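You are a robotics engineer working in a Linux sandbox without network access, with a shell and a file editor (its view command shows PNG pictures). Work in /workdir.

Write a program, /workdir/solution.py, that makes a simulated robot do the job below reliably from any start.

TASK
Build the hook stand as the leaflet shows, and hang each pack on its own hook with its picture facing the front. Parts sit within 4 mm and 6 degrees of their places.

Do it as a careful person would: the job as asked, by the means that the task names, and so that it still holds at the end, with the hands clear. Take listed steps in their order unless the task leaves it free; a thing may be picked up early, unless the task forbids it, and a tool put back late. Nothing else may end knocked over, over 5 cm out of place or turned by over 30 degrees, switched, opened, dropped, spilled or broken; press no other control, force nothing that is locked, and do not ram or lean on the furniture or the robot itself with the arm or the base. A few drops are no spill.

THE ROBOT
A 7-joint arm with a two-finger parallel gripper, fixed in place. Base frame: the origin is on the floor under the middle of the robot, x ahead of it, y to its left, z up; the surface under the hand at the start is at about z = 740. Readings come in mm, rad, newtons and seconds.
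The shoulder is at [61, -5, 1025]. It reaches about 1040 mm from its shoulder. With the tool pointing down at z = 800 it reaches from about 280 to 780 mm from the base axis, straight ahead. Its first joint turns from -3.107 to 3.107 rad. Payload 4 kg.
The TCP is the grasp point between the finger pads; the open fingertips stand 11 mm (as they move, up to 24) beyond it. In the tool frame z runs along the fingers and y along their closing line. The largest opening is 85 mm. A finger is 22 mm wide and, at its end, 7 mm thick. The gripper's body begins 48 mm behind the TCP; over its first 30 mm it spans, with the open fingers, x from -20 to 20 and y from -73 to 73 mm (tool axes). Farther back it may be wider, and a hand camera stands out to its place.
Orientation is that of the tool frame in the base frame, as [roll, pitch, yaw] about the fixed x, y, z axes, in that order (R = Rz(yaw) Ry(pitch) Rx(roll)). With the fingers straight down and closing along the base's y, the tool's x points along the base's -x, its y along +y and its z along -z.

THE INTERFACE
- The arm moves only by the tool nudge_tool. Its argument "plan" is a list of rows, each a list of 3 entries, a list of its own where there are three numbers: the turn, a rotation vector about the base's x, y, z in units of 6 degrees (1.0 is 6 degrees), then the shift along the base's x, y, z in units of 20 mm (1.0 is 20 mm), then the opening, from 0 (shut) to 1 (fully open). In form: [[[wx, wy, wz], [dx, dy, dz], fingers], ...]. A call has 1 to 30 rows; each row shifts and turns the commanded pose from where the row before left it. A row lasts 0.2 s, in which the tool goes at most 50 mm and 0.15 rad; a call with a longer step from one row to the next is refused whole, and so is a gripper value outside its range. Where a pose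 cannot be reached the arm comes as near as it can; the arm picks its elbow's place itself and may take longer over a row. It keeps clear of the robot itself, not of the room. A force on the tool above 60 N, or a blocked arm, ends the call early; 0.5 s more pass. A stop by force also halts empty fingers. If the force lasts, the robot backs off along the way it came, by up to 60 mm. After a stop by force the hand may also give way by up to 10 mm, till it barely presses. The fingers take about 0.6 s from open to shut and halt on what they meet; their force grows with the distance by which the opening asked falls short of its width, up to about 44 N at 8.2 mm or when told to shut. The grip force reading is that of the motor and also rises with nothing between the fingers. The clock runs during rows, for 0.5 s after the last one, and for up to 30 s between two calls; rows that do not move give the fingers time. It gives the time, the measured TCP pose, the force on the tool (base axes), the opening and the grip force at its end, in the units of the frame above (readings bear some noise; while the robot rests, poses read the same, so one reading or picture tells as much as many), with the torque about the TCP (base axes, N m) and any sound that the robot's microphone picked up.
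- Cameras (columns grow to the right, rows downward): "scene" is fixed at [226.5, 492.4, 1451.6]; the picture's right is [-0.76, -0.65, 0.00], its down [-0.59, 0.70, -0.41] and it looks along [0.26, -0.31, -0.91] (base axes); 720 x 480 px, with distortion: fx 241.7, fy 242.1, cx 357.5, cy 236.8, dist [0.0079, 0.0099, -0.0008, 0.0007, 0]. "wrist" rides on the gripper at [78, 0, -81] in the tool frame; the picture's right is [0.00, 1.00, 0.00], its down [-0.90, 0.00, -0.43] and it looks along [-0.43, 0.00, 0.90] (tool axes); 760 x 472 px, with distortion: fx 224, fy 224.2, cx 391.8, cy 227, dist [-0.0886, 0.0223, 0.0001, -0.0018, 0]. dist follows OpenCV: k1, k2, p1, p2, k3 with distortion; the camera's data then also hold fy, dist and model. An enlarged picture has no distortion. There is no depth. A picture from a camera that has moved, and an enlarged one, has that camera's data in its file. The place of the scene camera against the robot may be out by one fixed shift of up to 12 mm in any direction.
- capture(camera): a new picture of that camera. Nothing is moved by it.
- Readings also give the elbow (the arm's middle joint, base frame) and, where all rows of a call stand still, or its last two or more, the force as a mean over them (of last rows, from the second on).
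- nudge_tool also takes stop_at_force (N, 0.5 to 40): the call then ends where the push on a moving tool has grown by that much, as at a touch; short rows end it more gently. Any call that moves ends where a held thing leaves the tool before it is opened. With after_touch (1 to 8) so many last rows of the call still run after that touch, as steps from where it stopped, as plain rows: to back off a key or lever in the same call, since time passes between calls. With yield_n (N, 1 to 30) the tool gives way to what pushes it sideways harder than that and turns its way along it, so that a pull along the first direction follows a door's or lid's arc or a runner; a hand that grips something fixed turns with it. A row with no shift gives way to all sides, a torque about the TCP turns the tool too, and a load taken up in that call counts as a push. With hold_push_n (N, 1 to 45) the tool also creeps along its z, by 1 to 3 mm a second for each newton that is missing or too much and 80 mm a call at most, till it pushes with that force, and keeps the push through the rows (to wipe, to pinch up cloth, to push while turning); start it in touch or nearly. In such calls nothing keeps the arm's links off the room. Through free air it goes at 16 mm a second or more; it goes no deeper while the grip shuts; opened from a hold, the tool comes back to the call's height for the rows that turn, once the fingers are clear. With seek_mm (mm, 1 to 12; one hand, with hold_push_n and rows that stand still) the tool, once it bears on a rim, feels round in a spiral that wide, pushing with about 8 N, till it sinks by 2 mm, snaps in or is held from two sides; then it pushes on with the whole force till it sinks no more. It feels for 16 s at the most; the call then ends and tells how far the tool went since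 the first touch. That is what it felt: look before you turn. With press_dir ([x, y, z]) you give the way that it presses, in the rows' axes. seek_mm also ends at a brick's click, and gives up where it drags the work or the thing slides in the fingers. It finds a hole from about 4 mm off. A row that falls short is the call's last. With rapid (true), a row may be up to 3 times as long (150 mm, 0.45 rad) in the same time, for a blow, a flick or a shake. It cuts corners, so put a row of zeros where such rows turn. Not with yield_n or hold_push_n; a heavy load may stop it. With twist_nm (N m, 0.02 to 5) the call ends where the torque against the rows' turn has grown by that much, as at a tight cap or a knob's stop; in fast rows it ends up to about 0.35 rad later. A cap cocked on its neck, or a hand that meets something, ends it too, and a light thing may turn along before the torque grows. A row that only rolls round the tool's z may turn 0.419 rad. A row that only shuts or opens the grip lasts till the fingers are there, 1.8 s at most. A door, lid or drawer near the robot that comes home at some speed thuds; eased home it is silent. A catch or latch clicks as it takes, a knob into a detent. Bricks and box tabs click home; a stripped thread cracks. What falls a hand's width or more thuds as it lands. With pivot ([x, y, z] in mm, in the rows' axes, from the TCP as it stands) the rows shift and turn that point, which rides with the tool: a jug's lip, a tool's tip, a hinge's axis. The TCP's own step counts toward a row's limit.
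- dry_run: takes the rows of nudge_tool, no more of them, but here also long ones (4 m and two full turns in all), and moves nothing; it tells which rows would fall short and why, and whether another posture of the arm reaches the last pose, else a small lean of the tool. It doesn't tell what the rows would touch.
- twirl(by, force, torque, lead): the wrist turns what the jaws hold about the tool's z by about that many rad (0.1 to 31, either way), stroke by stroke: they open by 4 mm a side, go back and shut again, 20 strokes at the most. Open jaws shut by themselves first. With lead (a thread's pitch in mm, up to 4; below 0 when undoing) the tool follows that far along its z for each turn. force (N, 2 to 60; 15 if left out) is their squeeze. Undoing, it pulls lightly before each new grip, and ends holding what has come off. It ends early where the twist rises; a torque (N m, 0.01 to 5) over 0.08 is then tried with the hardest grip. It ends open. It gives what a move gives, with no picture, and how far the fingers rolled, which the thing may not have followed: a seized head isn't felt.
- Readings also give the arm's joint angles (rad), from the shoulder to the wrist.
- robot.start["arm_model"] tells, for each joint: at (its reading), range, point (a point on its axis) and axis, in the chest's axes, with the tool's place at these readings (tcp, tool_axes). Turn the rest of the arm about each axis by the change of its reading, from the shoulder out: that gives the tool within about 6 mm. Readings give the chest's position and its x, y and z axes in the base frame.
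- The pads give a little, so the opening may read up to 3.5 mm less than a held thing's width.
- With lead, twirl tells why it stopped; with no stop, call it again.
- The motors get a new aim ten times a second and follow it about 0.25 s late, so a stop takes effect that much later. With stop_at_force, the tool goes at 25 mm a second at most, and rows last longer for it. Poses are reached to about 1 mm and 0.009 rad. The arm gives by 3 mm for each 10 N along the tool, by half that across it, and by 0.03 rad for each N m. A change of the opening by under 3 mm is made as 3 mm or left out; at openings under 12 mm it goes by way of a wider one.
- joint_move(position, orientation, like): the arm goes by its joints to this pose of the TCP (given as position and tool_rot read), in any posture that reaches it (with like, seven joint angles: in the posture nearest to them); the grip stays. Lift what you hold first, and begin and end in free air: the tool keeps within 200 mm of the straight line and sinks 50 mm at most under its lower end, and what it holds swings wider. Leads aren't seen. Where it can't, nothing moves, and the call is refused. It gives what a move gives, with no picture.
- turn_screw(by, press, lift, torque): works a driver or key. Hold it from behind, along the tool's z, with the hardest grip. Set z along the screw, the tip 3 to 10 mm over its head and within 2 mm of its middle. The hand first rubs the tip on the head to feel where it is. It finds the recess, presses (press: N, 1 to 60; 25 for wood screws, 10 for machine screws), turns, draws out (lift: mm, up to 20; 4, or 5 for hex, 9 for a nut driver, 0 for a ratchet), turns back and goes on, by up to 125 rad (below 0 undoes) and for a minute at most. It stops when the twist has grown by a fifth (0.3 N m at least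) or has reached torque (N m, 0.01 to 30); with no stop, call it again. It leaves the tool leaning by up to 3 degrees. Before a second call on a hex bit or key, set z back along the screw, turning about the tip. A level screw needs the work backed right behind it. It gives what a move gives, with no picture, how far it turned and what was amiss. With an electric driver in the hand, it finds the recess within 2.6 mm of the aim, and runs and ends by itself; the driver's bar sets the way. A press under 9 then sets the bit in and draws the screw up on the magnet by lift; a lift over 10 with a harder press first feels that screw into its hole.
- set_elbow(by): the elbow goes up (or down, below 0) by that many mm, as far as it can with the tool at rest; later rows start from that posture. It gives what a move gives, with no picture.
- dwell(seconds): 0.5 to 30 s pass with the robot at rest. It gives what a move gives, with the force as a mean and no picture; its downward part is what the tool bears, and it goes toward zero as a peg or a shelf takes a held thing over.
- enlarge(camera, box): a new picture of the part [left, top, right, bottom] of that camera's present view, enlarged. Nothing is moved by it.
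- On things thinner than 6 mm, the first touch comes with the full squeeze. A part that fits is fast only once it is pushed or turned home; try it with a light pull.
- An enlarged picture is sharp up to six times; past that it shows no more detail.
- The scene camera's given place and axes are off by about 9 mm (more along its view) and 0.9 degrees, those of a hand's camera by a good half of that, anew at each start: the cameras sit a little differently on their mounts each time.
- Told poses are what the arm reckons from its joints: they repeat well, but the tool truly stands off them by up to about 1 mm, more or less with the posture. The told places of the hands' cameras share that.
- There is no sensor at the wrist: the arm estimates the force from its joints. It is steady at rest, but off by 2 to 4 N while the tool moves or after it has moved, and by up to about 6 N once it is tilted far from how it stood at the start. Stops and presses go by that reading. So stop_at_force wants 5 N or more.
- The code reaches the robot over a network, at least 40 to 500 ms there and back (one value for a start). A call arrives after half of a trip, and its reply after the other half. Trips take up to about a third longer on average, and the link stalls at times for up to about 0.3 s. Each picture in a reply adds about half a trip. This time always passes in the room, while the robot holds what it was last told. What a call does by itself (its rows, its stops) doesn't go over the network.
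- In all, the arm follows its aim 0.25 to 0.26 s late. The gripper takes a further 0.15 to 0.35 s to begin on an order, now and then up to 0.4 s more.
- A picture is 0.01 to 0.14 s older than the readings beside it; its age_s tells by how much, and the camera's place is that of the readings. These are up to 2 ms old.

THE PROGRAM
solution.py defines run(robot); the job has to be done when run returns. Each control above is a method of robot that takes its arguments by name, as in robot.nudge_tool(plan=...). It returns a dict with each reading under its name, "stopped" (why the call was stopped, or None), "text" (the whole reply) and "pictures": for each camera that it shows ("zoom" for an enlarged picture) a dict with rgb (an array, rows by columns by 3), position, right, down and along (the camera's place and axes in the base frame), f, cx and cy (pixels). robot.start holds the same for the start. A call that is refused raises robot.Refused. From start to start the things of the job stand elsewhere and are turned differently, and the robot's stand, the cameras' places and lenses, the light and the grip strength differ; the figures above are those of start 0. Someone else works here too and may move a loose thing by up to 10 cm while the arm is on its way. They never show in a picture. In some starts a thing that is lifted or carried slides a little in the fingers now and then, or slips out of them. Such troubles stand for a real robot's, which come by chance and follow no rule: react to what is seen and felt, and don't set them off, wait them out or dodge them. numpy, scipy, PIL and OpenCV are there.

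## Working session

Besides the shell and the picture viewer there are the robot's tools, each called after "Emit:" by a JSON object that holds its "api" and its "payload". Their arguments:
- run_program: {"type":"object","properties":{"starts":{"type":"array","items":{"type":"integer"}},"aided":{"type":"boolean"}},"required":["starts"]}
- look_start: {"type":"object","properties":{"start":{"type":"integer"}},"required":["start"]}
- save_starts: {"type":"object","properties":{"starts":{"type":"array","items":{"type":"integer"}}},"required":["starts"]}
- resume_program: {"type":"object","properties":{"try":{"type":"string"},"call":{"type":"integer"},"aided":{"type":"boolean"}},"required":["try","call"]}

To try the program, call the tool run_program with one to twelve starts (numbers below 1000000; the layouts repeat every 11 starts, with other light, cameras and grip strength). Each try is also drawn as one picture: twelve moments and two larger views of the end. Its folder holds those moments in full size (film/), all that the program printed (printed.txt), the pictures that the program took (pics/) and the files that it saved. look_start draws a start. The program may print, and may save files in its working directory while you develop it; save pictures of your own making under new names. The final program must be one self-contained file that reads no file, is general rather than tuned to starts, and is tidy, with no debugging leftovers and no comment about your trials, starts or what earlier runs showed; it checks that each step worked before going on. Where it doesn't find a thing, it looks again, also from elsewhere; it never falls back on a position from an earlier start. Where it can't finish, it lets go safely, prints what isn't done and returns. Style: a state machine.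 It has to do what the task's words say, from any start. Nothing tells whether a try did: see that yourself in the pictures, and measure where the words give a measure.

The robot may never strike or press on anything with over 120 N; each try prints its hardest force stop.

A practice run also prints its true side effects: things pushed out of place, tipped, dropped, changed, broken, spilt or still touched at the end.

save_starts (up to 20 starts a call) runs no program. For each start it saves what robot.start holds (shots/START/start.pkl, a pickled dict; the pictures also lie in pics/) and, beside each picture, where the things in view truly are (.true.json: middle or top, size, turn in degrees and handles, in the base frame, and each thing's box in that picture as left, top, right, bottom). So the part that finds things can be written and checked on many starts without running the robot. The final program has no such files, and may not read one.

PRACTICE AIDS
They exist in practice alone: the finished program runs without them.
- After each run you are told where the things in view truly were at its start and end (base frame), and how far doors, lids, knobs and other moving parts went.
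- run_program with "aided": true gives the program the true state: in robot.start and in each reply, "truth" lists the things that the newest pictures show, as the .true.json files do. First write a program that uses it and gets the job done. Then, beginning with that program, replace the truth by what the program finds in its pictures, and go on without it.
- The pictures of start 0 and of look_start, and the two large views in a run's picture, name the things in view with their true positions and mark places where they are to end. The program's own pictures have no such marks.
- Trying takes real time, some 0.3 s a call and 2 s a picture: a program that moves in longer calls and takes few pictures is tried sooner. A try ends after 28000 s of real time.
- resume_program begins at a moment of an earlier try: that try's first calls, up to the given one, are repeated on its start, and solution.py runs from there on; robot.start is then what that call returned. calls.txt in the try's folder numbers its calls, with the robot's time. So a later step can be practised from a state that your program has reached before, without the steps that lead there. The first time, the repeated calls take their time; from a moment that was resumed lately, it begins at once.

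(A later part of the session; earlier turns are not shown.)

```bash
cd /workdir && ls runs | tail -8; ls runs/030_start39 | wc -l; ls /tmp | head -20; grep -n "urgent" src/*.py | wc -l; python3 dev/brief.py 030 | grep -v "cpu" | cut -c1-220
```

```text
024_start41
025_start34
026_start41
027_start41
028_start0
029_start0
030_start39
030_start41
396
a.txt
b.txt
b2_all_0.pkl
b2_all_1.pkl
bash_jobs.1000
bash_tool_23bd12d4-5ae9-469f-88de-07a202f25e67
c0.txt
c1.txt
cov0.txt
cov1.txt
e.py
found0.pkl
found1.pkl
found10.pkl
found11.pkl
found12.pkl
found13.pkl
found14.pkl
found15.pkl
found16.pkl
8
===== 030_start39
[CARRY post 1]  #22 t55 nudge n13 gNone p[ 583.2 316.9 1078.7] F[0.6 1.6 0.3] w22.7 f0.0 dq0.05 e14 heard: thud
[CARRY post 1] PRINT FORCED post 1 at 0.21 from [ 582.3 315.5 1010.2]
[CARRY post 1] PRINT CARRY: the post 1 has left the fingers
[SEEK post 1]  seek5 post 1 spot [607. 231.9 775. ] n3 r0.76 at [605.8 212.8 765.2] tilt 77 [([606.0, 213.0, 764.0], 103)]
[APPROACH crossbar]  w30 blue pack r0.65 v339 f412 d[ 0.5 0.2 -0. ] [ 0. -0. 0.9] at[238.2 580.8 792. ]
[CARRY crossbar]  #88 t231 nudge n18 gNone p[259.3 475.4 969.6] F[ 0.1 1.8 -0.4] w16.6 f0.1 dq0.32 e84 heard: thud
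[CARRY crossbar] PRINT FORCED crossbar at 0.37 from [260. 475.4 954.3]
[CARRY crossbar] PRINT CARRY: the crossbar has left the fingers
[SEEK crossbar]  seek34 crossbar spot [272.9 464.3 760. ] n3 r0.80 at [243.8 468.3 752.3] tilt 2 [([243.0, 468.0, 752.0], 0)]
[APPROACH crossbar]  w37 green pack r0.65 v227 f412 d[ 0.7 -1.1 -0. ] [ 0. -0. -0.6] at[317.8 626.8 792. ]
[CARRY hook 3]  #132 t352 nudge n23 gNone p[503.5 357.2 979.1] F[ 0.4 -0.6 0.1] w21.6 f0.0 dq0.22 e69 heard: thud
[CARRY hook 3] PRINT FORCED hook 3 at 0.65 from [473.3 355.7 956.8]
[CARRY hook 3] PRINT CARRY: the hook 3 has left the fingers
[SEEK hook 3]  seek49 hook 3 spot [585. 358.1 748. ] n3 r0.73 at [584.5 358.6 777.2] tilt 91 [([585.0, 359.0, 778.0], 90)]
[CHOOSE hook 3]  plan push slot None hook 3 [673. 267.4 781.1] [656.2 281.6 781.1] [ 0.6 -0.3 -0.8]
[SEEK hook 3]  seek50 hook 3 spot [289.7 385.2 748. ] n3 None [([490.0, 256.0, 771.0], 1)]
[SEEK hook 3]  seek51 hook 3 spot [584.3 358.5 748. ] n3 r0.75 at [583.4 360.7 777.1] tilt 91 [([584.0, 361.0, 778.0], 90)]
[CHOOSE hook 3]  plan push slot None hook 3 [642. 383.1 767.9] [607.3 370.4 767.9] [-0. 0. -1.]
[SEEK hook 3]  seek53 hook 3 spot [550. 345.3 748. ] n3 r0.71 at [549.2 345.4 777.3] tilt 90 [([549.0, 346.0, 778.0], 90)]
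[SEEK hook 3]  seek54 hook 3 spot [445.5 218.6 748. ] n3 None [([490.0, 256.0, 771.0], 1)]
[SEEK hook 3]  seek55 hook 3 spot [297.5 377.4 748. ] n3 None [([490.0, 256.0, 771.0], 1)]
[SEEK hook 3]  seek56 hook 3 spot [258.9 410.8 748. ] n3 None [([490.0, 256.0, 771.0], 1)]
[CHOOSE hook 3]  plan crossbar slot None lean 0 cost 0.0 w8 open 30/30 spot [298.3 387.6 740. ] up [0. 0. 1.]
[SET_DOWN crossbar]  #246 t884 nudge n14 g6 p[298.5 388.6 766.9] F[ 1.6 0.3 -0.5] w7.9 f39.4 dq0.20 e33 stopped in row 13: the force on the tool changed by as much as was asked
[CHOOSE crossbar]  plan push slot None hook 3 [513.6 328.4 777.9] [530.5 342.5 777.9] [-0. -0. -1.]
[SEEK hook 3]  seek66 hook 3 spot [549.6 345.5 748. ] n3 r0.73 at [549. 345.3 777.4] tilt 90 [([549.0, 346.0, 778.0], 90)]
[CHOOSE hook 3]  plan push slot None hook 3 [513.2 328.2 777.9] [530.1 342.3 777.9] [-0. -0. -1.]
[SEEK hook 3]  seek69 hook 3 spot [549.6 345.2 748. ] n3 r0.70 at [548.9 345.3 777.2] tilt 90 [([549.0, 346.0, 778.0], 90)]
[SEEK hook 3]  seek70 hook 3 spot [443.9 221.7 748. ] n3 None [([491.0, 256.0, 771.0], 1)]
[SEEK hook 3]  seek71 hook 3 spot [278. 386.9 748. ] n3 None [([491.0, 256.0, 771.0], 1)]
[SEEK hook 3]  seek72 hook 3 spot [465.5 181.2 775. ] n3 None [([491.0, 256.0, 771.0], 1)]
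[CHOOSE hook 3]  plan push slot None hook 3 [513.4 328.4 777.9] [530.3 342.5 777.9] [-0. -0. -1.]
[PUSH hook 3]  #326 t1271 nudge n11 g8 p[513.6 328.5 783.2] F[0.7 0.1 2.5] w6.5 f0.0 dq0.09 e65 stopped in row 10: the force on the tool changed by as much as was asked
[SEEK hook 3]  seek75 hook 3 spot [549.4 345.4 760. ] n3 r0.75 at [549.4 345.7 777.1] tilt 89 [([549.0, 346.0, 778.0], 90)]
[CHOOSE hook 3]  plan push slot None hook 3 [513.5 328.4 777.9] [530.3 342.6 777.9] [-0. -0. -1.]
[PUSH hook 3]  #348 t1358 nudge n8 g6 p[528.8 342. 777.7] F[2.6 1.4 1.5] w6.5 f0.2 dq0.02 e69 stopped in row 7: the force on the tool changed by as much as was asked
[SEEK hook 3]  seek78 hook 3 spot [548.8 345. 748. ] n3 r0.74 at [547.1 344.4 776.9] tilt 91 [([548.0, 345.0, 778.0], 90)]
[CHOOSE hook 3]  plan push slot None hook 3 [512.6 327.9 777.9] [529.5 342. 777.9] [-0. -0. -1.]
[SEEK hook 3]  seek81 hook 3 spot [548.2 344.4 748. ] n3 r0.72 at [546.8 344.4 776.7] tilt 92 [([547.0, 345.0, 778.0], 90)]
[SEEK hook 3]  seek82 hook 3 spot [447.8 214.8 748. ] n3 None [([491.0, 256.0, 770.0], 2)]
[SEEK hook 3]  seek83 hook 3 spot [281.7 383.6 760. ] n3 None [([491.0, 256.0, 770.0], 2)]
[SEEK hook 3]  seek84 hook 3 spot [614.8 305.9 775. ] n3 None [([541.0, 286.0, 771.0], 2)]
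[CHOOSE hook 3]  plan push slot None hook 3 [512.9 328.1 777.9] [529.8 342.2 777.9] [-0. -0. -1.]
[SEEK hook 3]  seek87 hook 3 spot [548.1 344.5 748. ] n3 r0.74 at [546.4 344.7 777. ] tilt 91 [([547.0, 345.0, 778.0], 90)]
[CHOOSE hook 3]  plan push slot None hook 3 [511.2 326.8 777.9] [528.1 341. 777.9] [-0. -0. -1.]
[SEEK hook 3]  seek90 hook 3 spot [548.1 343.6 748. ] n3 r0.74 at [546.1 343.7 777.3] tilt 91 [([546.0, 344.0, 778.0], 90)]
[CHOOSE hook 3]  plan push slot None hook 3 [514.5 335.3 780.1] [531.3 349.4 780.1] [ 0.3 0. -0.9]
[SEEK hook 3]  seek92 hook 3 spot [548.2 344. 748. ] n3 r0.72 at [547.5 345.7 777.8] tilt 90 [([548.0, 344.0, 778.0], 90)]
[SEEK hook 3]  seek93 hook 3 spot [447.7 214.4 748. ] n3 None [([491.0, 256.0, 771.0], 1)]
[SEEK hook 3]  seek94 hook 3 spot [ 87.1 484.9 748. ] n3 None [([491.0, 256.0, 771.0], 1)]
[SEEK hook 3]  seek95 hook 3 spot [613.3 301.7 775. ] n3 None [([541.0, 286.0, 771.0], 0)]
[CHOOSE hook 3]  plan push slot None hook 3 [511. 331.9 780.2] [527.8 346. 780.2] [ 0.3 0. -0.9]
[SEEK hook 3]  seek97 hook 3 spot [547.6 344.2 760. ] n3 r0.80 at [547. 344.3 777.7] tilt 91 [([548.0, 344.0, 778.0], 90)]
[CHOOSE hook 3]  plan push slot None hook 3 [515.3 335.9 780.1] [532.1 350.1 780.1] [ 0.3 0. -0.9]
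[SEEK hook 3]  seek99 hook 3 spot [549.6 344.7 748. ] n3 r0.71 at [548.7 344.3 777.3] tilt 90 [([549.0, 345.0, 778.0], 90)]
[SEEK hook 3]  seek100 hook 3 spot [447.6 214.7 748. ] n3 None [([491.0, 256.0, 771.0], 1)]
[SEEK hook 3]  seek101 hook 3 spot [287.9 376.5 760. ] n3 None [([491.0, 256.0, 771.0], 1)]
[SEEK hook 3]  seek102 hook 3 spot [259.1 415.4 748. ] n3 None [([491.0, 256.0, 771.0], 1)]
[CHOOSE hook 3]  plan push slot None hook 3 [517. 336.8 780.1] [533.8 351. 780.1] [ 0.3 0. -0.9]
[CARRY purple pack]  #703 t2768 nudge n10 gNone p[190.5 639. 994.4] F[ 1.4 -0.2 -0.5] w54.7 f0.1 dq0.24 e17 heard: thud
[CARRY purple pack] PRINT FORCED purple pack at 0.17 from [189.4 637.1 955.2]
[CARRY purple pack] PRINT CARRY: the purple pack has left the fingers
[SEEK purple pack]  seek150 purple pack spot [140.8 671.6 748. ] n3 r0.89 at [127.8 678.5 772.9] tilt 78 [([127.0, 679.0, 773.0], 78)]
[CHOOSE purple pack]  plan purple pack slot None lean 75 cost 75.0 w21.8 open 43.8/43.8 spot [342. 292.7 763. ] up [1. 0. 0.]
[CHOOSE purple pack]  plan purple pack slot None lean 45 cost 45.0 w21.8 open 43.8/43.8 spot [322.2 340.8 740. ] up [0. 0. 1.]
[SET_DOWN purple pack]  #758 t2969 nudge n14 g6 p[316.1 353.7 806.2] F[0.6 2.9 3.4] w21.6 f10.7 dq0.37 e58 stopped in row 12: the force on the tool changed by as much as was asked
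[CARRY purple pack]  w170 blue pack r0.66 v538 f412 d[-0.2 -2.5 0. ] [0. 0. 4.1] at[240. 578.7 792. ]
[INSERT purple pack]  m171 purple pack r0.85 v335 f645 d[ 1.1 -1.4 -12.9] [-1.1 -0.7 0.1] err[-0.4 -1. -1.3] tilt 1.2/2 yaw -58/-58
[CARRY purple pack]  w174 blue pack r0.64 v552 f412 d[-0.7 -2.8 0. ] [0. 0. 3.4] at[239.9 578.1 792. ]
[PARK] PRINT Not in place: hook 3, blue pack
END ba(-183,-117,52 y110 t0) cr(-1,35,155 y0 t1) dr(71,0,97 y-1 t1) ja(1,2,97 y0 t1) lo(-1,3,148 y0 t3) lo(181,24,38 y143 t90) lo(72,4,148 y0 t3) sq(-115,35,87 y0 t0) sq(116,34,87 y0 t0)
===== 030_start41
[CARRY post 2]  #41 t94 nudge n20 gNone p[ 415.9 547.7 1078.4] F[ 1.4 0.3 -0.9] w23.2 f0.0 dq0.64 e18 heard: thud
[CARRY post 2] PRINT FORCED post 2 at 0.39 from [ 416.1 547.4 1010.1]
[CARRY post 2] PRINT CARRY: the post 2 has left the fingers
[SEEK post 2]  seek13 post 2 spot [436. 537.7 775. ] n3 r0.88 at [436.6 536.7 815.3] tilt 180 [([436.0, 537.0, 815.0], 0)]
[CARRY crossbar]  #87 t214 nudge n9 gNone p[142.9 537.9 908. ] F[ 0.3 0.4 -1.4] w16.4 f0.2 dq0.20 e58 heard: thud
[CARRY crossbar] PRINT FORCED crossbar at 0.26 from [143. 537.7 893.5]
[CARRY crossbar] PRINT CARRY: the crossbar has left the fingers
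[SEEK crossbar]  seek29 crossbar spot [160.7 526.7 748. ] n3 r0.91 at [142.3 538.8 752.8] tilt 1 [([142.0, 538.0, 752.0], 0)]
[INSERT hook 3]  m43 hook 3 r0.82 v285 f887 d[ 1.8 -0. -6.1] [-0.1 0.2 -0.5] err[-1.3 -0. -1.2] tilt 0.2/1 yaw 138/138
[CARRY hook 1]  #173 t419 nudge n19 gNone p[393. 462.1 972.7] F[ 2.1 0.1 -0.8] w22.0 f0.0 dq0.52 e69 heard: thud
[CARRY hook 1] PRINT FORCED hook 1 at 0.65 from [399.9 491.2 950.7]
[CARRY hook 1] PRINT CARRY: the hook 1 has left the fingers
[SEEK hook 1]  seek58 hook 1 spot [290.3 415.8 760. ] n3 r0.78 at [299.5 425.3 752. ] tilt 91 [([300.0, 426.0, 752.0], 90)]
[CHOOSE hook 1]  plan hook 1 slot None lean 90 cost 90.0 w13.6 open 35.6/35.6 spot [223. 387.8 753. ] up [-1. 0. 0.]
[SET_DOWN hook 1]  #204 t531 nudge n14 g6 p[232. 388.1 773.5] F[ 1.3 0. -0.2] w13.6 f24.9 dq0.43 e24 stopped in row 12: the force on the tool changed by as much as was asked
[VERIFY hook 1]  m64 hook 1 r0.69 v351 f1160 d[-0. -0.7 -0.2] [-0.1 0. 0. ] err[ 0.1 -0.3 1. ] tilt 90.0/90 yaw -75/-82
[APPROACH hook 1]  m67 hook 1 r0.67 v300 f1266 d[-0. 0.4 3.5] [-1.4 -0. 0. ] err[-4.1 -0.9 1. ] tilt 90.0/90 yaw -81/-82
[CARRY blue pack]  #270 t684 nudge n21 gNone p[ 192.6 686. 1014.6] F[ 0.6 -0.8 0.5] w54.4 f0.0 dq0.72 e4 heard: thud
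[CARRY blue pack] PRINT FORCED blue pack at 0.26 from [193. 688.3 989. ]
[CARRY blue pack] PRINT CARRY: the blue pack has left the fingers
[SEEK blue pack]  seek95 blue pack spot [103.6 745.3 748. ] n3 r0.92 at [ 92.1 753.3 763.1] tilt 90 [([92.0, 753.0, 763.0], 90)]
[CHOOSE blue pack]  plan blue pack slot None lean 75 cost 105.0 w21.8 open 43.8/43.8 spot [129. 478.1 763. ] up [1. 0. 0.]
[SET_DOWN blue pack]  #305 t817 nudge n14 g6 p[163.5 446. 782.5] F[-0.2 -1.5 1.4] w22.0 f4.6 dq0.73 e55 stopped in row 13: the force on the tool changed by as much as was asked
[CHOOSE blue pack]  plan green pack slot None lean 30 cost 30.0 w46 open 68/68 spot [289.8 333.5 740. ] up [0. 0. 1.]
[SET_DOWN green pack]  #324 t867 nudge n14 g6 p[297. 337.1 820.2] F[ 0.2 -1.5 1.3] w45.6 f6.5 dq0.54 e80 stopped in row 12: the force on the tool changed by as much as was asked
[APPROACH green pack]  #329 t883 nudge n21 gNone p[291. 333.9 952.3] F[ 1.6 -1.1 0.2] w68.4 f0.0 dq1.48 e34 
[CHOOSE green pack]  plan blue pack slot None lean 45 cost 58.5 w21.8 open 43.8/43.8 spot [203.8 405.2 740. ] up [0. 0. 1.]
[PARK] PRINT The stand is complete.
END ba(-71,-2,96 y0 t1) cr(-0,33,155 y0 t3) dr(72,2,96 y0 t1) ja(1,-1,96 y1 t1) lo(-1,3,147 y0 t5) lo(-71,3,147 y0 t5) lo(71,3,147 y0 t5) sq(-115,34,87 y0 t0) sq(115,35,87 y0 t0)
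```

```bash
cd /workdir; ls; wc -l src/*.py dev/*.py; ls runs | tail -20; cat dev/mk.sh
```

```text
__pycache__
dev
pics
runs
shots
solution.py
src
start0
v
   109 src/a_poses.py
   208 src/b_shapes.py
   120 src/c_arm.py
   365 src/d_vision.py
   130 src/d_wseek.py
   323 src/e_parts.py
   447 src/f_planner.py
   627 src/g_job.py
    14 dev/a1.py
    11 dev/a2.py
    21 dev/a3.py
    16 dev/a4.py
    16 dev/b2.py
    13 dev/b3.py
    17 dev/b4.py
    75 dev/base.py
    17 dev/bench.py
    34 dev/brief.py
    37 dev/c1.py
    10 dev/c10.py
    44 dev/c2.py
     8 dev/c3.py
     6 dev/c4.py
    30 dev/c5.py
     6 dev/c6.py
    29 dev/c7.py
    52 dev/c8.py
    12 dev/c9.py
    25 dev/caldata.py
    14 dev/col.py
    86 dev/cover.py
     9 dev/d1.py
    24 dev/d2.py
    88 dev/d3.py
     8 dev/d4.py
    25 dev/d5.py
    14 dev/d6.py
    15 dev/d7.py
    11 dev/d8.py
    51 dev/drops.py
    36 dev/e1.py
    24 dev/e2.py
    37 dev/e3.py
    37 dev/e4.py
    25 dev/e5.py
    23 dev/e6.py
     5 dev/ed.py
     9 dev/f1.py
    46 dev/fit.py
    29 dev/fit_bar.py
    43 dev/fit_rest.py
    34 dev/g1.py
    50 dev/g2.py
    79 dev/geo.py
    54 dev/lib.py
    21 dev/plan_view.py
    13 dev/sheet.py
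    18 dev/t1.py
    10 dev/t10.py
    25 dev/t11.py
    18 dev/t12.py
    22 dev/t13.py
    24 dev/t2.py
    11 dev/t3.py
    18 dev/t4.py
    19 dev/t5.py
    23 dev/t6.py
    52 dev/t7.py
    12 dev/t8.py
    20 dev/t9.py
   108 dev/wrap.py
  4112 total
020_start5
021_start10
021_start3
021_start7
021_start8
021_start9
022_start9
023_start0
024_start34
024_start35
024_start37
024_start39
024_start41
025_start34
026_start41
027_start41
028_start0
029_start0
030_start39
030_start41
#!/bin/bash
cd /workdir; cat src/*.py dev/wrap.py | sed "s/__FORCED__/${1:-0}/" > solution.py; python3 -m py_compile solution.py; awk 'length>100{print FILENAME": "FNR}' src/*.py
```

```bash
cd /workdir; cat src/g_job.py
```

```text
# --------------------------------------------------------------------- state machine

State = enum.Enum("State", "CALIBRATE FIND_FOOT SURVEY SEEK SET_FOOT CHOOSE PUSH APPROACH GRIP "
                           "CARRY INSERT SET_DOWN RELEASE VERIFY STRAIGHTEN REVIEW PARK DONE")
# How far things are sought from where they should be: shifts (mm) and turns (degrees).
ON_BENCH = [(8, 8, 0, 0, 0, 5), (30, 30, 0, 0, 0, 12)]
ON_STAND = [(6, 6, 0, 0, 0, 2), (30, 30, 0, 0, 0, 6)]
JUST_TAKEN = [(2, 1, 1, 0.5, 1, 0.5), (9, 1, 1, 0.5, 1, 0.5)]
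IN_HAND = [(slide, 1, slide, 0.5, swing, 0.5)
           for slide, swing in ((2, 2), (7, 5), (22, 3), (14, 18), (5, 5))]
FAR_IN_HAND = [(35, 1, 35, 0.5, 60, 0.5), (5, 2, 5, 4, 5, 4)]
# Shifts of the way in, one for each attempt with the same hold.
DITHERS = [(0, 0, 0), (0, 0, 0), (1, 1, 2), (-1, -1, -2), (1, -1, -1), (-1, 1, 1)]
# Where the bench is looked at from: bearings from the foot's, radius and height.
SURVEYS = [((26, 0, -28), 440, 1270), ((-14, 14, 40), 420, 1160), ((20, -10, -45), 520, 1200)]
CLEAR_SIGHTING = 0.63
FREE_AIR = 1130.0  # the height from which the arm may move by its joints
TRIES_PER_PART = 15
TROUBLES_IN_ALL = 30


def overview(direction, radius=440, height=1270):
    place = around(min(direction, LEFTMOST_HIGH), radius, height)
    return place @ turn(Y_AXIS, -10) @ HALF_TURN @ POINT_DOWN


def retreat(path, tool):
    """The poses of the path that the tool has passed, the latest first."""
    left = gap(tool, path[-1])[0]
    return [path[0], *(pose for pose in path[1:] if gap(pose, path[-1])[0] > left)][::-1]


class Job:
    """Each state is a method that does one step, checks it and names the next state."""

    def __init__(self, robot):
        self.robot = robot
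        self.arm = Arm(robot)
        self.camera = Camera(robot, self.arm)
        self.bench = Bench()
        self.planner = Planner(self.bench)
        self.direction = 0.0  # the bearing round which the bench is surveyed
        self.view = None  # the latest map of the bench
        self.first_view, self.first_poses = None, {}
        self.keep_out = []  # where something unknown may lie
        self.part = self.plan = None  # what is being worked on, and how
        self.load = None  # the held part, in the tool's frame
        self.misses = 0  # attempts that failed with the present hold
        self.troubles = 0

    def run(self):
        state = State.CALIBRATE
        while state is not State.DONE:
            try:
                state = getattr(self, state.name.lower())()
            except (Trouble, self.robot.Refused) as trouble:
                print(f"{state.name}: {trouble}")
                state = self.recover(state, trouble)
        undone = [part.name for part in self.bench.parts if not part.home]
        print("Not in place: " + ", ".join(undone) if undone else "The stand is complete.")

    def recover(self, state, trouble):
        self.troubles += 1
        self.keep_out = []
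        if self.part and not isinstance(trouble, Moved):
            self.part.tries += 1
            self.misses += 2
        if state is State.PARK:
            return State.DONE
        if self.troubles > TROUBLES_IN_ALL:
            return State.PARK
        if state in (State.FIND_FOOT, State.CALIBRATE):
            return state if self.troubles < 4 else State.PARK
        return State.SURVEY

    # Moving.

    def obstacles(self):
        return self.bench.bodies(self.part if self.load else None) + self.keep_out

    def go(self, poses, **options):
        """Moves the tool and makes sure that a held part came along."""
        arrived = self.arm.move(poses, **options) if len(poses) else True
        if self.load:
            self.part.pose = self.arm.pose @ self.load.pose
            if not self.gripping():
                self.load = None
                self.part.lose()
                raise Trouble(f"the {self.part.name} has left the fingers")
        return arrived

    def gripping(self):
        grasp = self.plan.grasp
        return max(grasp.width - 5, grasp.ask + 0.6) < self.arm.width < grasp.width + 3

    def paths_to(self, target):
        return route(self.arm.aim, target, Cargo(self.arm.opening, self.load), self.obstacles())

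    def travel(self, target, watch=False):
        """Goes up, across and down; with `watch` it looks at the bench before going down."""
        paths = self.paths_to(target)
        if not paths:
            raise Trouble("no free way")
        up, across, down = paths
        arrived = self.go(up[1:] + across[1:])
        if self.arm.askew and self.arm.pose[2, 3] > FREE_AIR:
            self.arm.unwind(across[-1])
        if self.arm.askew:
            self.arm.raise_elbow()
        if not arrived:
            raise Trouble("stopped on the way")
        if watch:
            self.watch()
        if not self.go(down[1:], guard=15, settle=3):
            self.go(retreat(down, self.arm.pose))
            raise Trouble("stopped on the way down")

    # Looking.

    def measure(self, thing, frame, freedoms, picture, enough=1.0):
        """The best fit of the thing's outline; the farther off it is, the better it has to be."""
        best = thing
        for freedom in freedoms:
            found = locate(best, frame, freedom, [picture], self.bench.bodies(thing), rivals=6)
            if best is thing or found.merit > best.merit + 0.13 * min(found.distance_to(best), 8):
                best = found
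            if best.rating > enough:
                break
        return best

    def measure_at_rest(self, thing, picture):
        if thing.holder:
            pivot = thing.pose @ shift(*thing.kind.pivot)
            return self.measure(thing, pivot, [thing.kind.play], picture)
        return self.measure(thing, shift(*thing.middle), ON_BENCH, picture)

    def measure_in_hand(self, freedoms, margin=14, enough=1.0):
        pads = self.arm.pose @ shift(z=fingertip(self.plan.grasp.width) - 12)
        picture = self.camera.close_up(self.part.corners, margin)
        return self.measure(self.part, pads, freedoms, picture, enough)

    def measure_load(self, freedoms=IN_HAND):
        """Measures how the part sits in the fingers; returns how far it has slid."""
        part, found = self.part, self.measure_in_hand(freedoms)
        if found.rating < CLEAR_SIGHTING:
            found = self.measure_in_hand(FAR_IN_HAND, margin=50)
        if found.rating < CLEAR_SIGHTING:
            raise Trouble(f"cannot make out the {part.name} in the fingers")
        slid = found.distance_to(part)
        part.pose, self.load.pose = found.pose, inverse(self.arm.pose) @ found.pose
        return slid

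    def has_arrived(self, place, enough):
        """Whether the part is at this place, going by the arm and by what can still be seen."""
        if np.linalg.norm(self.part.offset_from(place)) > 5:
            return False
        found = self.measure_in_hand(IN_HAND[:2], enough=enough)
        return found.rating > enough and found.distance_to(self.part) < 8

    def measure_stand(self, support):
        """Measures where the stand is, by its foot or by a part of it."""
        foot, picture = self.bench.foot, self.camera.close_up(support.corners)
        found = self.measure(support, shift(*support.middle), ON_STAND, picture)
        if found.rating < CLEAR_SIGHTING:
            raise Moved(f"the {support.name} is not where it was")
        self.bench.move(foot, found.pose @ inverse(support.pose) @ foot.pose)

    def on_view(self, thing, picture):
        """Whether the picture shows enough of the thing to judge where it is."""
        length = sum(outline.weights.sum()
                     for outline in outlines(thing, [picture], self.bench.bodies(thing)))
        return length > 2.5 * thing.shape.radius and picture.inside(picture.project(thing.middle))

    def standing_free(self):
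        """The things that stand by themselves and can be told from afar."""
        return [thing for thing in self.bench.things if thing.kind.patch and not thing.holder
                and not (self.load and thing is self.part)]

    def watch(self):
        """Makes sure that the things in view still stand where they did."""
        picture = self.camera.wide()
        for thing in self.standing_free():
            if thing.pose is not None and self.on_view(thing, picture):
                found = self.measure(thing, shift(*thing.middle), ON_BENCH[:1], picture)
                if found.rating < 0.55 or gap(found.pose, thing.pose)[0] > 6:
                    raise Moved(f"the {thing.name} is not where it was")

    def find(self, thing):
        """Finds a thing in the latest map; True if it is there."""
        bench = self.bench
        if thing.pose is not None:
            found = locate(thing, shift(*thing.middle), ON_BENCH[0], self.view.pictures,
                           bench.bodies(thing))
            if found.rating > 0.62:
                if gap(found.pose, thing.pose)[0] > 4:
                    bench.move(thing, found.pose)
                return True
        others = [body for body in bench.bodies(thing) if not bench.holds(thing, body)]
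        found = search(thing, self.view, others)
        if not found:
            return False
        if thing is bench.block and thing.pose is None:
            for part, seat in zip(bench.posts + bench.hooks, BLOCK_HOLES + BLOCK_RAIL):
                part.pose, part.holder = found.pose @ seat, thing
            thing.pose = found.pose
        bench.move(thing, found.pose)
        thing.facing_known = thing.kind is not PACK_KIND
        return True

    def close_ups(self, thing, count=3):
        """Yields pictures of the thing, each from another side."""
        self.arm.opening = FULL_OPENING
        taken = []
        for tool, sight in viewpoints(thing, self.camera.place, self.arm.aim, self.obstacles()):
            if all(sight @ other < 0.85 for other in taken) and self.paths_to(tool):
                self.travel(tool)
                yield self.camera.close_up(thing.corners, 25)
                taken.append(sight)
                if len(taken) == count:
                    return

    def read_facing(self, pack, picture):
        """Turns the pack's pose so that its picture is at the front; True if it was not."""
        front = faces_front(pack, picture, self.bench.bodies(pack), self.bench.white)
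        pack.facing_known |= front is not None
        if front is False:
            pack.pose = pack.pose @ HALF_TURN
        return front is False

    def inspect_pack(self, pack):
        for picture in self.close_ups(pack):
            found = self.measure_at_rest(pack, picture)
            if found.rating < CLEAR_SIGHTING:
                pack.lose()
                raise Trouble(f"the {pack.name} is not where it was")
            pack.pose = found.pose
            self.read_facing(pack, picture)
            if pack.facing_known:
                return
        raise Trouble(f"cannot tell which way the {pack.name} faces")

    def confirm(self, part, pictures, slack=1.0):
        """Looks at a part that was put somewhere, until it is seen to sit there well."""
        bench, seen, part.home = self.bench, False, False
        for picture in pictures:
            found = self.measure_at_rest(part, picture)
            if found.rating < CLEAR_SIGHTING:
                continue
            seen, part.pose = True, found.pose
            if not part.holder:
                return
            if not bench.sits_well(part, slack):
                self.measure_stand(bench.foot)
                part.pose = found.pose
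            if part.kind is PACK_KIND:
                self.read_facing(part, picture)
            if bench.sits_well(part, slack):
                part.home = True
                if part.kind in (POST_KIND, BAR_KIND):
                    part.pose = bench.place(part.kind, part.slot)
                return
        if not seen:
            part.lose()
        raise Trouble(f"the {part.name} is not as it was put")

    # Handling.

    def hover_over(self, thing, plan):
        """Brings the open hand near its grasp and measures the thing from there."""
        self.arm.opening = plan.take
        self.travel(thing.pose @ plan.grasp.pose @ shift(z=-BACK_OFF), watch=True)
        picture = self.camera.close_up(thing.corners, 20)
        found = self.measure_at_rest(thing, picture)
        if found.rating < CLEAR_SIGHTING or gap(found.pose, thing.pose)[0] > 10:
            if thing is self.part:
                thing.lose()
            raise Trouble(f"the {thing.name} is not where it was")
        self.bench.move(thing, found.pose)
        return picture

    def take(self, thing):
        """Shuts the fingers on the thing; where that fails, the hand draws back."""
        grasp = self.plan.grasp
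        seat = thing.pose @ grasp.pose
        self.go([seat @ shift(z=-BACK_OFF)], step=15, settle=0)
        if self.go([seat], step=8, guard=10):
            self.arm.set_opening(grasp.ask)
            if self.gripping():
                return
        self.let_go(self.plan.take)
        raise Trouble(f"could not take hold of the {thing.name}")

    def let_go(self, opening):
        self.arm.set_opening(opening)
        self.load = None
        self.go([self.arm.aim @ shift(z=-20), self.arm.aim @ shift(z=-BACK_OFF)], step=12, settle=3)

    def adopt(self, plan):
        """Takes up a plan; from now on the part is known by the twin that the plan uses."""
        self.plan = plan
        self.part.pose = self.part.pose @ plan.twin
        if self.load:
            self.load.pose = self.load.pose @ plan.twin
        return State.CARRY if self.load else State.APPROACH

    def way_in(self):
        return self.planner.way_in(self.part, self.plan.slot, self.plan.spot)

    # States.

    def calibrate(self):
        """Looks at the open fingers from a few places to learn how the camera sits on the hand."""
        start, pictures = min(bearing(self.arm.pose[:3, 3]), LEFTMOST_HIGH - 24), []
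        self.arm.opening = FULL_OPENING
        rise = max(0, FREE_AIR - self.arm.aim[2, 3])
        self.go([within_reach(shift(z=rise) @ self.arm.aim, False)])
        for offset in (0, -25, 25, -50):
            if self.arm.askew:
                self.arm.unwind(overview(start + offset))
        for offset in (0, 12, 24, -12):
            self.travel(overview(start + offset))
            pictures = pictures[-1:] + [self.camera.fingers()]
            pads = locate(Body(PADS, UPRIGHT), UPRIGHT, (16, 16, 16, 1.5, 1.5, 1.5), pictures, [],
                          rivals=6)
            if len(pictures) > 1 and pads.rating > 0.85:
                refine(pads, UPRIGHT, np.repeat([9, 0.03], 3), pictures, [], (0.5, 0.4, 0.3))
                self.camera.place = inverse(pads.pose) @ self.camera.place
                return State.FIND_FOOT
        raise Trouble("cannot make out the fingers")

    def find_foot(self):
        start = bearing(self.arm.pose[:3, 3])
        for direction in sorted(range(-130, 81, 30), key=lambda angle: abs(angle - start)):
            self.travel(overview(direction))
            picture = self.camera.wide()
            found = search(self.bench.foot, TopView([picture], white_of([picture])), [])
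            if found:
                self.bench.foot.pose, self.direction = found.pose, bearing(found.middle)
                return State.SURVEY
        raise Trouble("the foot is nowhere to be seen")

    def survey(self):
        """Finds the things that stand free, looking from further places while one is missing."""
        bench, pictures = self.bench, []
        self.arm.opening = self.arm.opening if self.load else FULL_OPENING
        missing = [thing for thing in self.standing_free()
                   if thing.pose is not None or not self.first_view]
        for offsets, radius, height in SURVEYS:
            for offset in offsets:
                self.travel(overview(self.direction + offset, radius, height))
                pictures.append(self.camera.wide())
            bench.white = white_of(pictures)
            self.view = TopView(pictures, bench.white)
            missing = [thing for thing in missing if not self.find(thing)]
            bench.leaflets = bench.leaflets or search_leaflets(self.view, bench.bodies())
            if not missing:
                break
        for thing in missing:
            if thing in bench.parts:
                thing.lose()
            elif thing.pose is None:
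                raise Trouble(f"the {thing.name} is nowhere to be seen")
        if not self.first_view:
            self.first_view = self.view
            self.first_poses = {part: part.pose for part in bench.parts}
        return State.CHOOSE

    def seek(self):
        """Looks closely for a lost part, in any attitude, wherever the bench has changed."""
        part, bench, best = self.part, self.bench, None
        changes = Changes(self.view, self.first_view, Body(part.shape, self.first_poses[part]))
        known = [other for other in bench.parts if other.pose is not None]
        half = 0.8 * part.shape.radius + 8
        for spot in itertools.islice(changes.spots(part.colour, known, part.shape.radius), 4):
            self.keep_out = [Body(Shape([(-half, half) * 3], spacing=8), shift(*spot))]
            pictures = list(self.close_ups(self.keep_out[0]))
            found = pictures and identify(part, spot, pictures, bench.bodies(), changes)
            if found and (best is None or found.rating > best.rating):
                best = found
                if best.rating > 0.72:
                    break
        self.keep_out = []
        if not best:
            part.tries += 2
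            raise Trouble(f"the {part.name} is nowhere to be seen")
        part.pose, part.urgent = best.pose, True
        if not part.facing_known:
            self.inspect_pack(part)
        bench.settle(part)
        return State.CHOOSE

    def set_foot(self):
        """Draws the foot nearer by its sockets, since the stand would be out of reach."""
        foot, planner = self.bench.foot, self.planner
        self.part = None
        foot.tries += 1
        others, loose = self.bench.bodies(foot), [self.bench.bar, *self.bench.packs]
        goal = planner.foot_goal(others)
        if goal is None:
            return self.clear_way(planner.foot_goal(self.bench.bodies(foot, *loose)), others)
        self.first_view = None
        for _ in SOCKETS:
            self.plan = planner.drag(goal)
            if not self.plan:
                break
            self.hover_over(foot, self.plan)
            self.take(foot)
            self.go([self.plan.spot @ self.plan.grasp.pose], step=5, guard=25)
            self.bench.move(foot, laid_flat(self.arm.pose @ inverse(self.plan.grasp.pose)))
            self.let_go(self.plan.leave)
            self.measure_stand(foot)
        return State.SURVEY

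    def clear_way(self, goal, others):
        """Plans to set aside a part that keeps the foot from this goal."""
        for self.part in self.planner.in_the_way(goal, others) if goal is not None else ():
            plan = self.planner.set_down(self.part, self.view)
            if plan:
                return self.adopt(plan)
        return State.CHOOSE

    def choose(self):
        """Takes the next part in the leaflet's order and plans its move."""
        bench, planner = self.bench, self.planner
        if self.load:
            return self.replan()
        for self.part in bench.parts:
            if self.part.pose is None and self.part.tries < TRIES_PER_PART:
                return State.SEEK
        if (not any(part.holder is bench.foot for part in bench.parts) and bench.foot.tries < 3
                and not planner.reach_test()(bench.foot.pose, 6)):
            return State.SET_FOOT
        due = [part for part in bench.parts
               if not part.home and part.pose is not None and part.tries < TRIES_PER_PART]
        # Packs go from the middle, while there is room beside that hook.
        due.sort(key=lambda part: (part.slot != 1, part.tries, radius_of(part.middle)))
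        groups = [[part] for part in due if part.urgent]
        groups += [[part for part in due if part in step and bench.free_slots(part)]
                   for step in bench.steps]
        for group in groups:
            state = self.plan_for(group)
            if state:
                return state
        self.part = None
        return State.STRAIGHTEN

    def plan_for(self, parts):
        """Plans the simplest move that gets one of the parts on; None where there is none."""
        planner = self.planner
        for self.part in parts:
            if not self.part.facing_known:
                self.inspect_pack(self.part)
            plan = planner.fitting(self.part)
            if plan:
                return self.adopt(plan)
        for detour, self.part in itertools.product((planner.stopover, planner.set_down), parts):
            plan = detour(self.part, self.view)
            if plan:
                self.part.tries += 1
                return self.adopt(plan)
        for self.part in parts:
            self.plan = not self.part.holder and planner.push(self.part, self.view)
            if self.plan:
                return State.PUSH
        for part in parts:
            aside = planner.making_room(part, self.view)
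            if aside:
                part.tries, part.urgent, self.part = part.tries + 1, True, aside[0]
                return self.adopt(aside[1])
        return None

    def replan(self):
        """Plans anew for the part as it now sits in the fingers."""
        part, planner = self.part, self.planner
        held = self.plan.grasp._replace(pose=inverse(self.load.pose))
        plan = ((self.misses < len(DITHERS) and planner.fitting(part, held))
                or planner.stopover(part, self.view, held)
                or planner.set_down(part, self.view, held))
        if not plan:
            print(f"CHOOSE: there is nowhere to put the {part.name}")
            return State.PARK
        return self.adopt(plan)

    def push(self):
        """Pushes a part that cannot be taken out into the open, where it is sought anew."""
        start, end = self.plan
        self.part.tries += 1
        self.arm.opening = PUSH_OPENING
        self.travel(start @ shift(z=-BACK_OFF), watch=True)
        if self.go([start], step=8, guard=8):
            self.go([end], step=4, guard=6)
            self.go([shift(*4 * unit(start[:3, 3] - end[:3, 3])) @ self.arm.aim], settle=0)
        self.let_go(PUSH_OPENING)
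        self.part.lose()
        return State.SURVEY

    def approach(self):
        part = self.part
        picture = self.hover_over(part, self.plan)
        if part.kind is PACK_KIND and self.read_facing(part, picture):
            part.tries += 1
            return State.CHOOSE
        way_out, obstacles = self.bench.way_out(part), self.bench.bodies(part)
        if finger_room(part, way_out, self.plan.grasp, obstacles)[1] < 0.5:
            part.tries += 1
            return State.CHOOSE
        return State.GRIP

    def grip(self):
        """Takes the part, looks whether it sits in the fingers as meant, and lifts it clear."""
        part = self.part
        self.take(part)
        self.load, self.misses = Body(part.shape, inverse(self.plan.grasp.pose)), 0
        part.pose = self.arm.pose @ self.load.pose
        try:
            self.measure_load(JUST_TAKEN)
        except Trouble:
            self.let_go(self.plan.take)
            raise
        way = [pose @ inverse(self.load.pose) for pose in self.bench.way_out(part)]
        if not self.go(way[-2::-1], step=8, guard=14):
            self.go(way[-1:], step=8, guard=14)
            self.let_go(self.plan.take)
            raise Trouble(f"the {part.name} does not come free")
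        part.holder, part.home, part.urgent = None, False, False
        return State.CARRY

    def carry(self):
        self.travel(self.way_in()[0] @ inverse(self.load.pose), watch=True)
        return State.SET_DOWN if self.plan.slot is None else State.INSERT

    def insert(self):
        """Measures part and place, leads the part in gently and checks that it has arrived."""
        part, kind, bench = self.part, self.part.kind, self.bench
        slid = self.measure_load()
        if slid > 10:
            self.misses += 1
            return State.CHOOSE
        self.measure_stand(bench.bar if kind is HOOK_KIND else bench.foot)
        way, dither = self.way_in(), shift(*bench.foot.pose[:3, :3] @ DITHERS[self.misses])
        tools = [dither @ pose @ inverse(self.load.pose) for pose in way]
        self.go(tools[:1], step=10)
        self.go([tool for tool in tools[1:-1] for _ in range(3)]
                + [shift(z=-kind.press) @ tools[-1]], step=6, guard=kind.guard, settle=3)
        # The stand hides much of the part now; a hold that has stood a first attempt is trusted.
        if self.has_arrived(way[-1], 0.45 if self.misses and slid < 3 else 0.62):
            return State.RELEASE
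        print(f"INSERT: the {part.name} did not go in")
        part.tries += 1
        self.misses += 1
        back = [tool for tool in retreat(tools, self.arm.pose) for _ in range(2)]
        if not self.go(back, step=6, guard=10):
            return State.RELEASE  # it is wedged in its place, and settles once it is free
        return State.INSERT if self.misses < len(DITHERS) else State.CHOOSE

    def set_down(self):
        """Lowers the part onto the bench; where it cannot be made out, until it touches."""
        try:
            depth = 2
            if self.measure_load() > 10 and self.misses < 2 * len(DITHERS):
                self.misses += 1
                return State.CHOOSE
        except Trouble:
            depth = 15
        above, down = (pose @ inverse(self.load.pose) for pose in self.way_in())
        self.go([above], step=10, settle=0)
        self.go([shift(z=-depth) @ down], step=2.5, guard=6, settle=3)
        return State.RELEASE

    def release(self):
        part = self.part
        part.pose = self.way_in()[-1]
        if self.plan.slot is not None:
            part.slot, part.holder = self.plan.slot, self.bench.foot
        self.let_go(self.plan.leave)
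        return State.VERIFY

    def verify(self):
        """Looks whether the part has stayed where it was put."""
        first = self.camera.close_up(self.part.corners, 20)
        self.confirm(self.part, itertools.chain([first], self.close_ups(self.part, 2)))
        return State.CHOOSE

    def straighten(self):
        """Eases the bar back with a finger, for the packs draw the posts forward in their play."""
        bench = self.bench
        loaded = bench.fitted(PACK_KIND) and bench.bar.tries < TRIES_PER_PART
        plan = loaded and self.planner.straddle()
        if plan:
            bench.bar.tries += 1
            self.arm.opening = plan.take
            self.travel(bench.place(BAR_KIND, 0) @ plan.grasp.pose @ shift(z=-BACK_OFF))
            self.measure_stand(bench.foot)
            seat = bench.place(BAR_KIND, 0) @ plan.grasp.pose
            touch, pushed = (shift(*bench.foot.pose[:3, 1] * (plan.take / 2 - 4 + y)) @ seat
                             for y in (-5, 5.5))
            self.go([seat @ shift(z=-BACK_OFF)], step=15, settle=0)
            if self.go([seat], step=8, guard=10):
                self.go([blend(seat, touch, 0.5), pushed], step=1.5, guard=8)
                self.go([touch], step=0.6, settle=0)
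                self.go([seat], step=3, settle=0)
            self.let_go(plan.take)
        return State.REVIEW

    def review(self):
        """Looks once more at each topmost part; while it sits well, so does what bears it."""
        for self.part in self.bench.parts[::-1]:
            if self.part.home and not self.bench.borne_by(self.part):
                self.confirm(self.part, self.close_ups(self.part), slack=1.75)
        self.part = None
        return State.PARK

    def park(self):
        """Lets go of what is still held, just above the bench, and takes the hand away."""
        if self.load:
            down = shift(z=TABLE_Z - self.part.lowest) @ self.arm.aim
            with contextlib.suppress(Trouble):
                self.go([down], step=4, guard=8)
            self.let_go(self.plan.grasp.width + 16)
        self.travel(overview(bearing(self.arm.pose[:3, 3])))
        return State.DONE


def run(robot):
    Job(robot).run()
```

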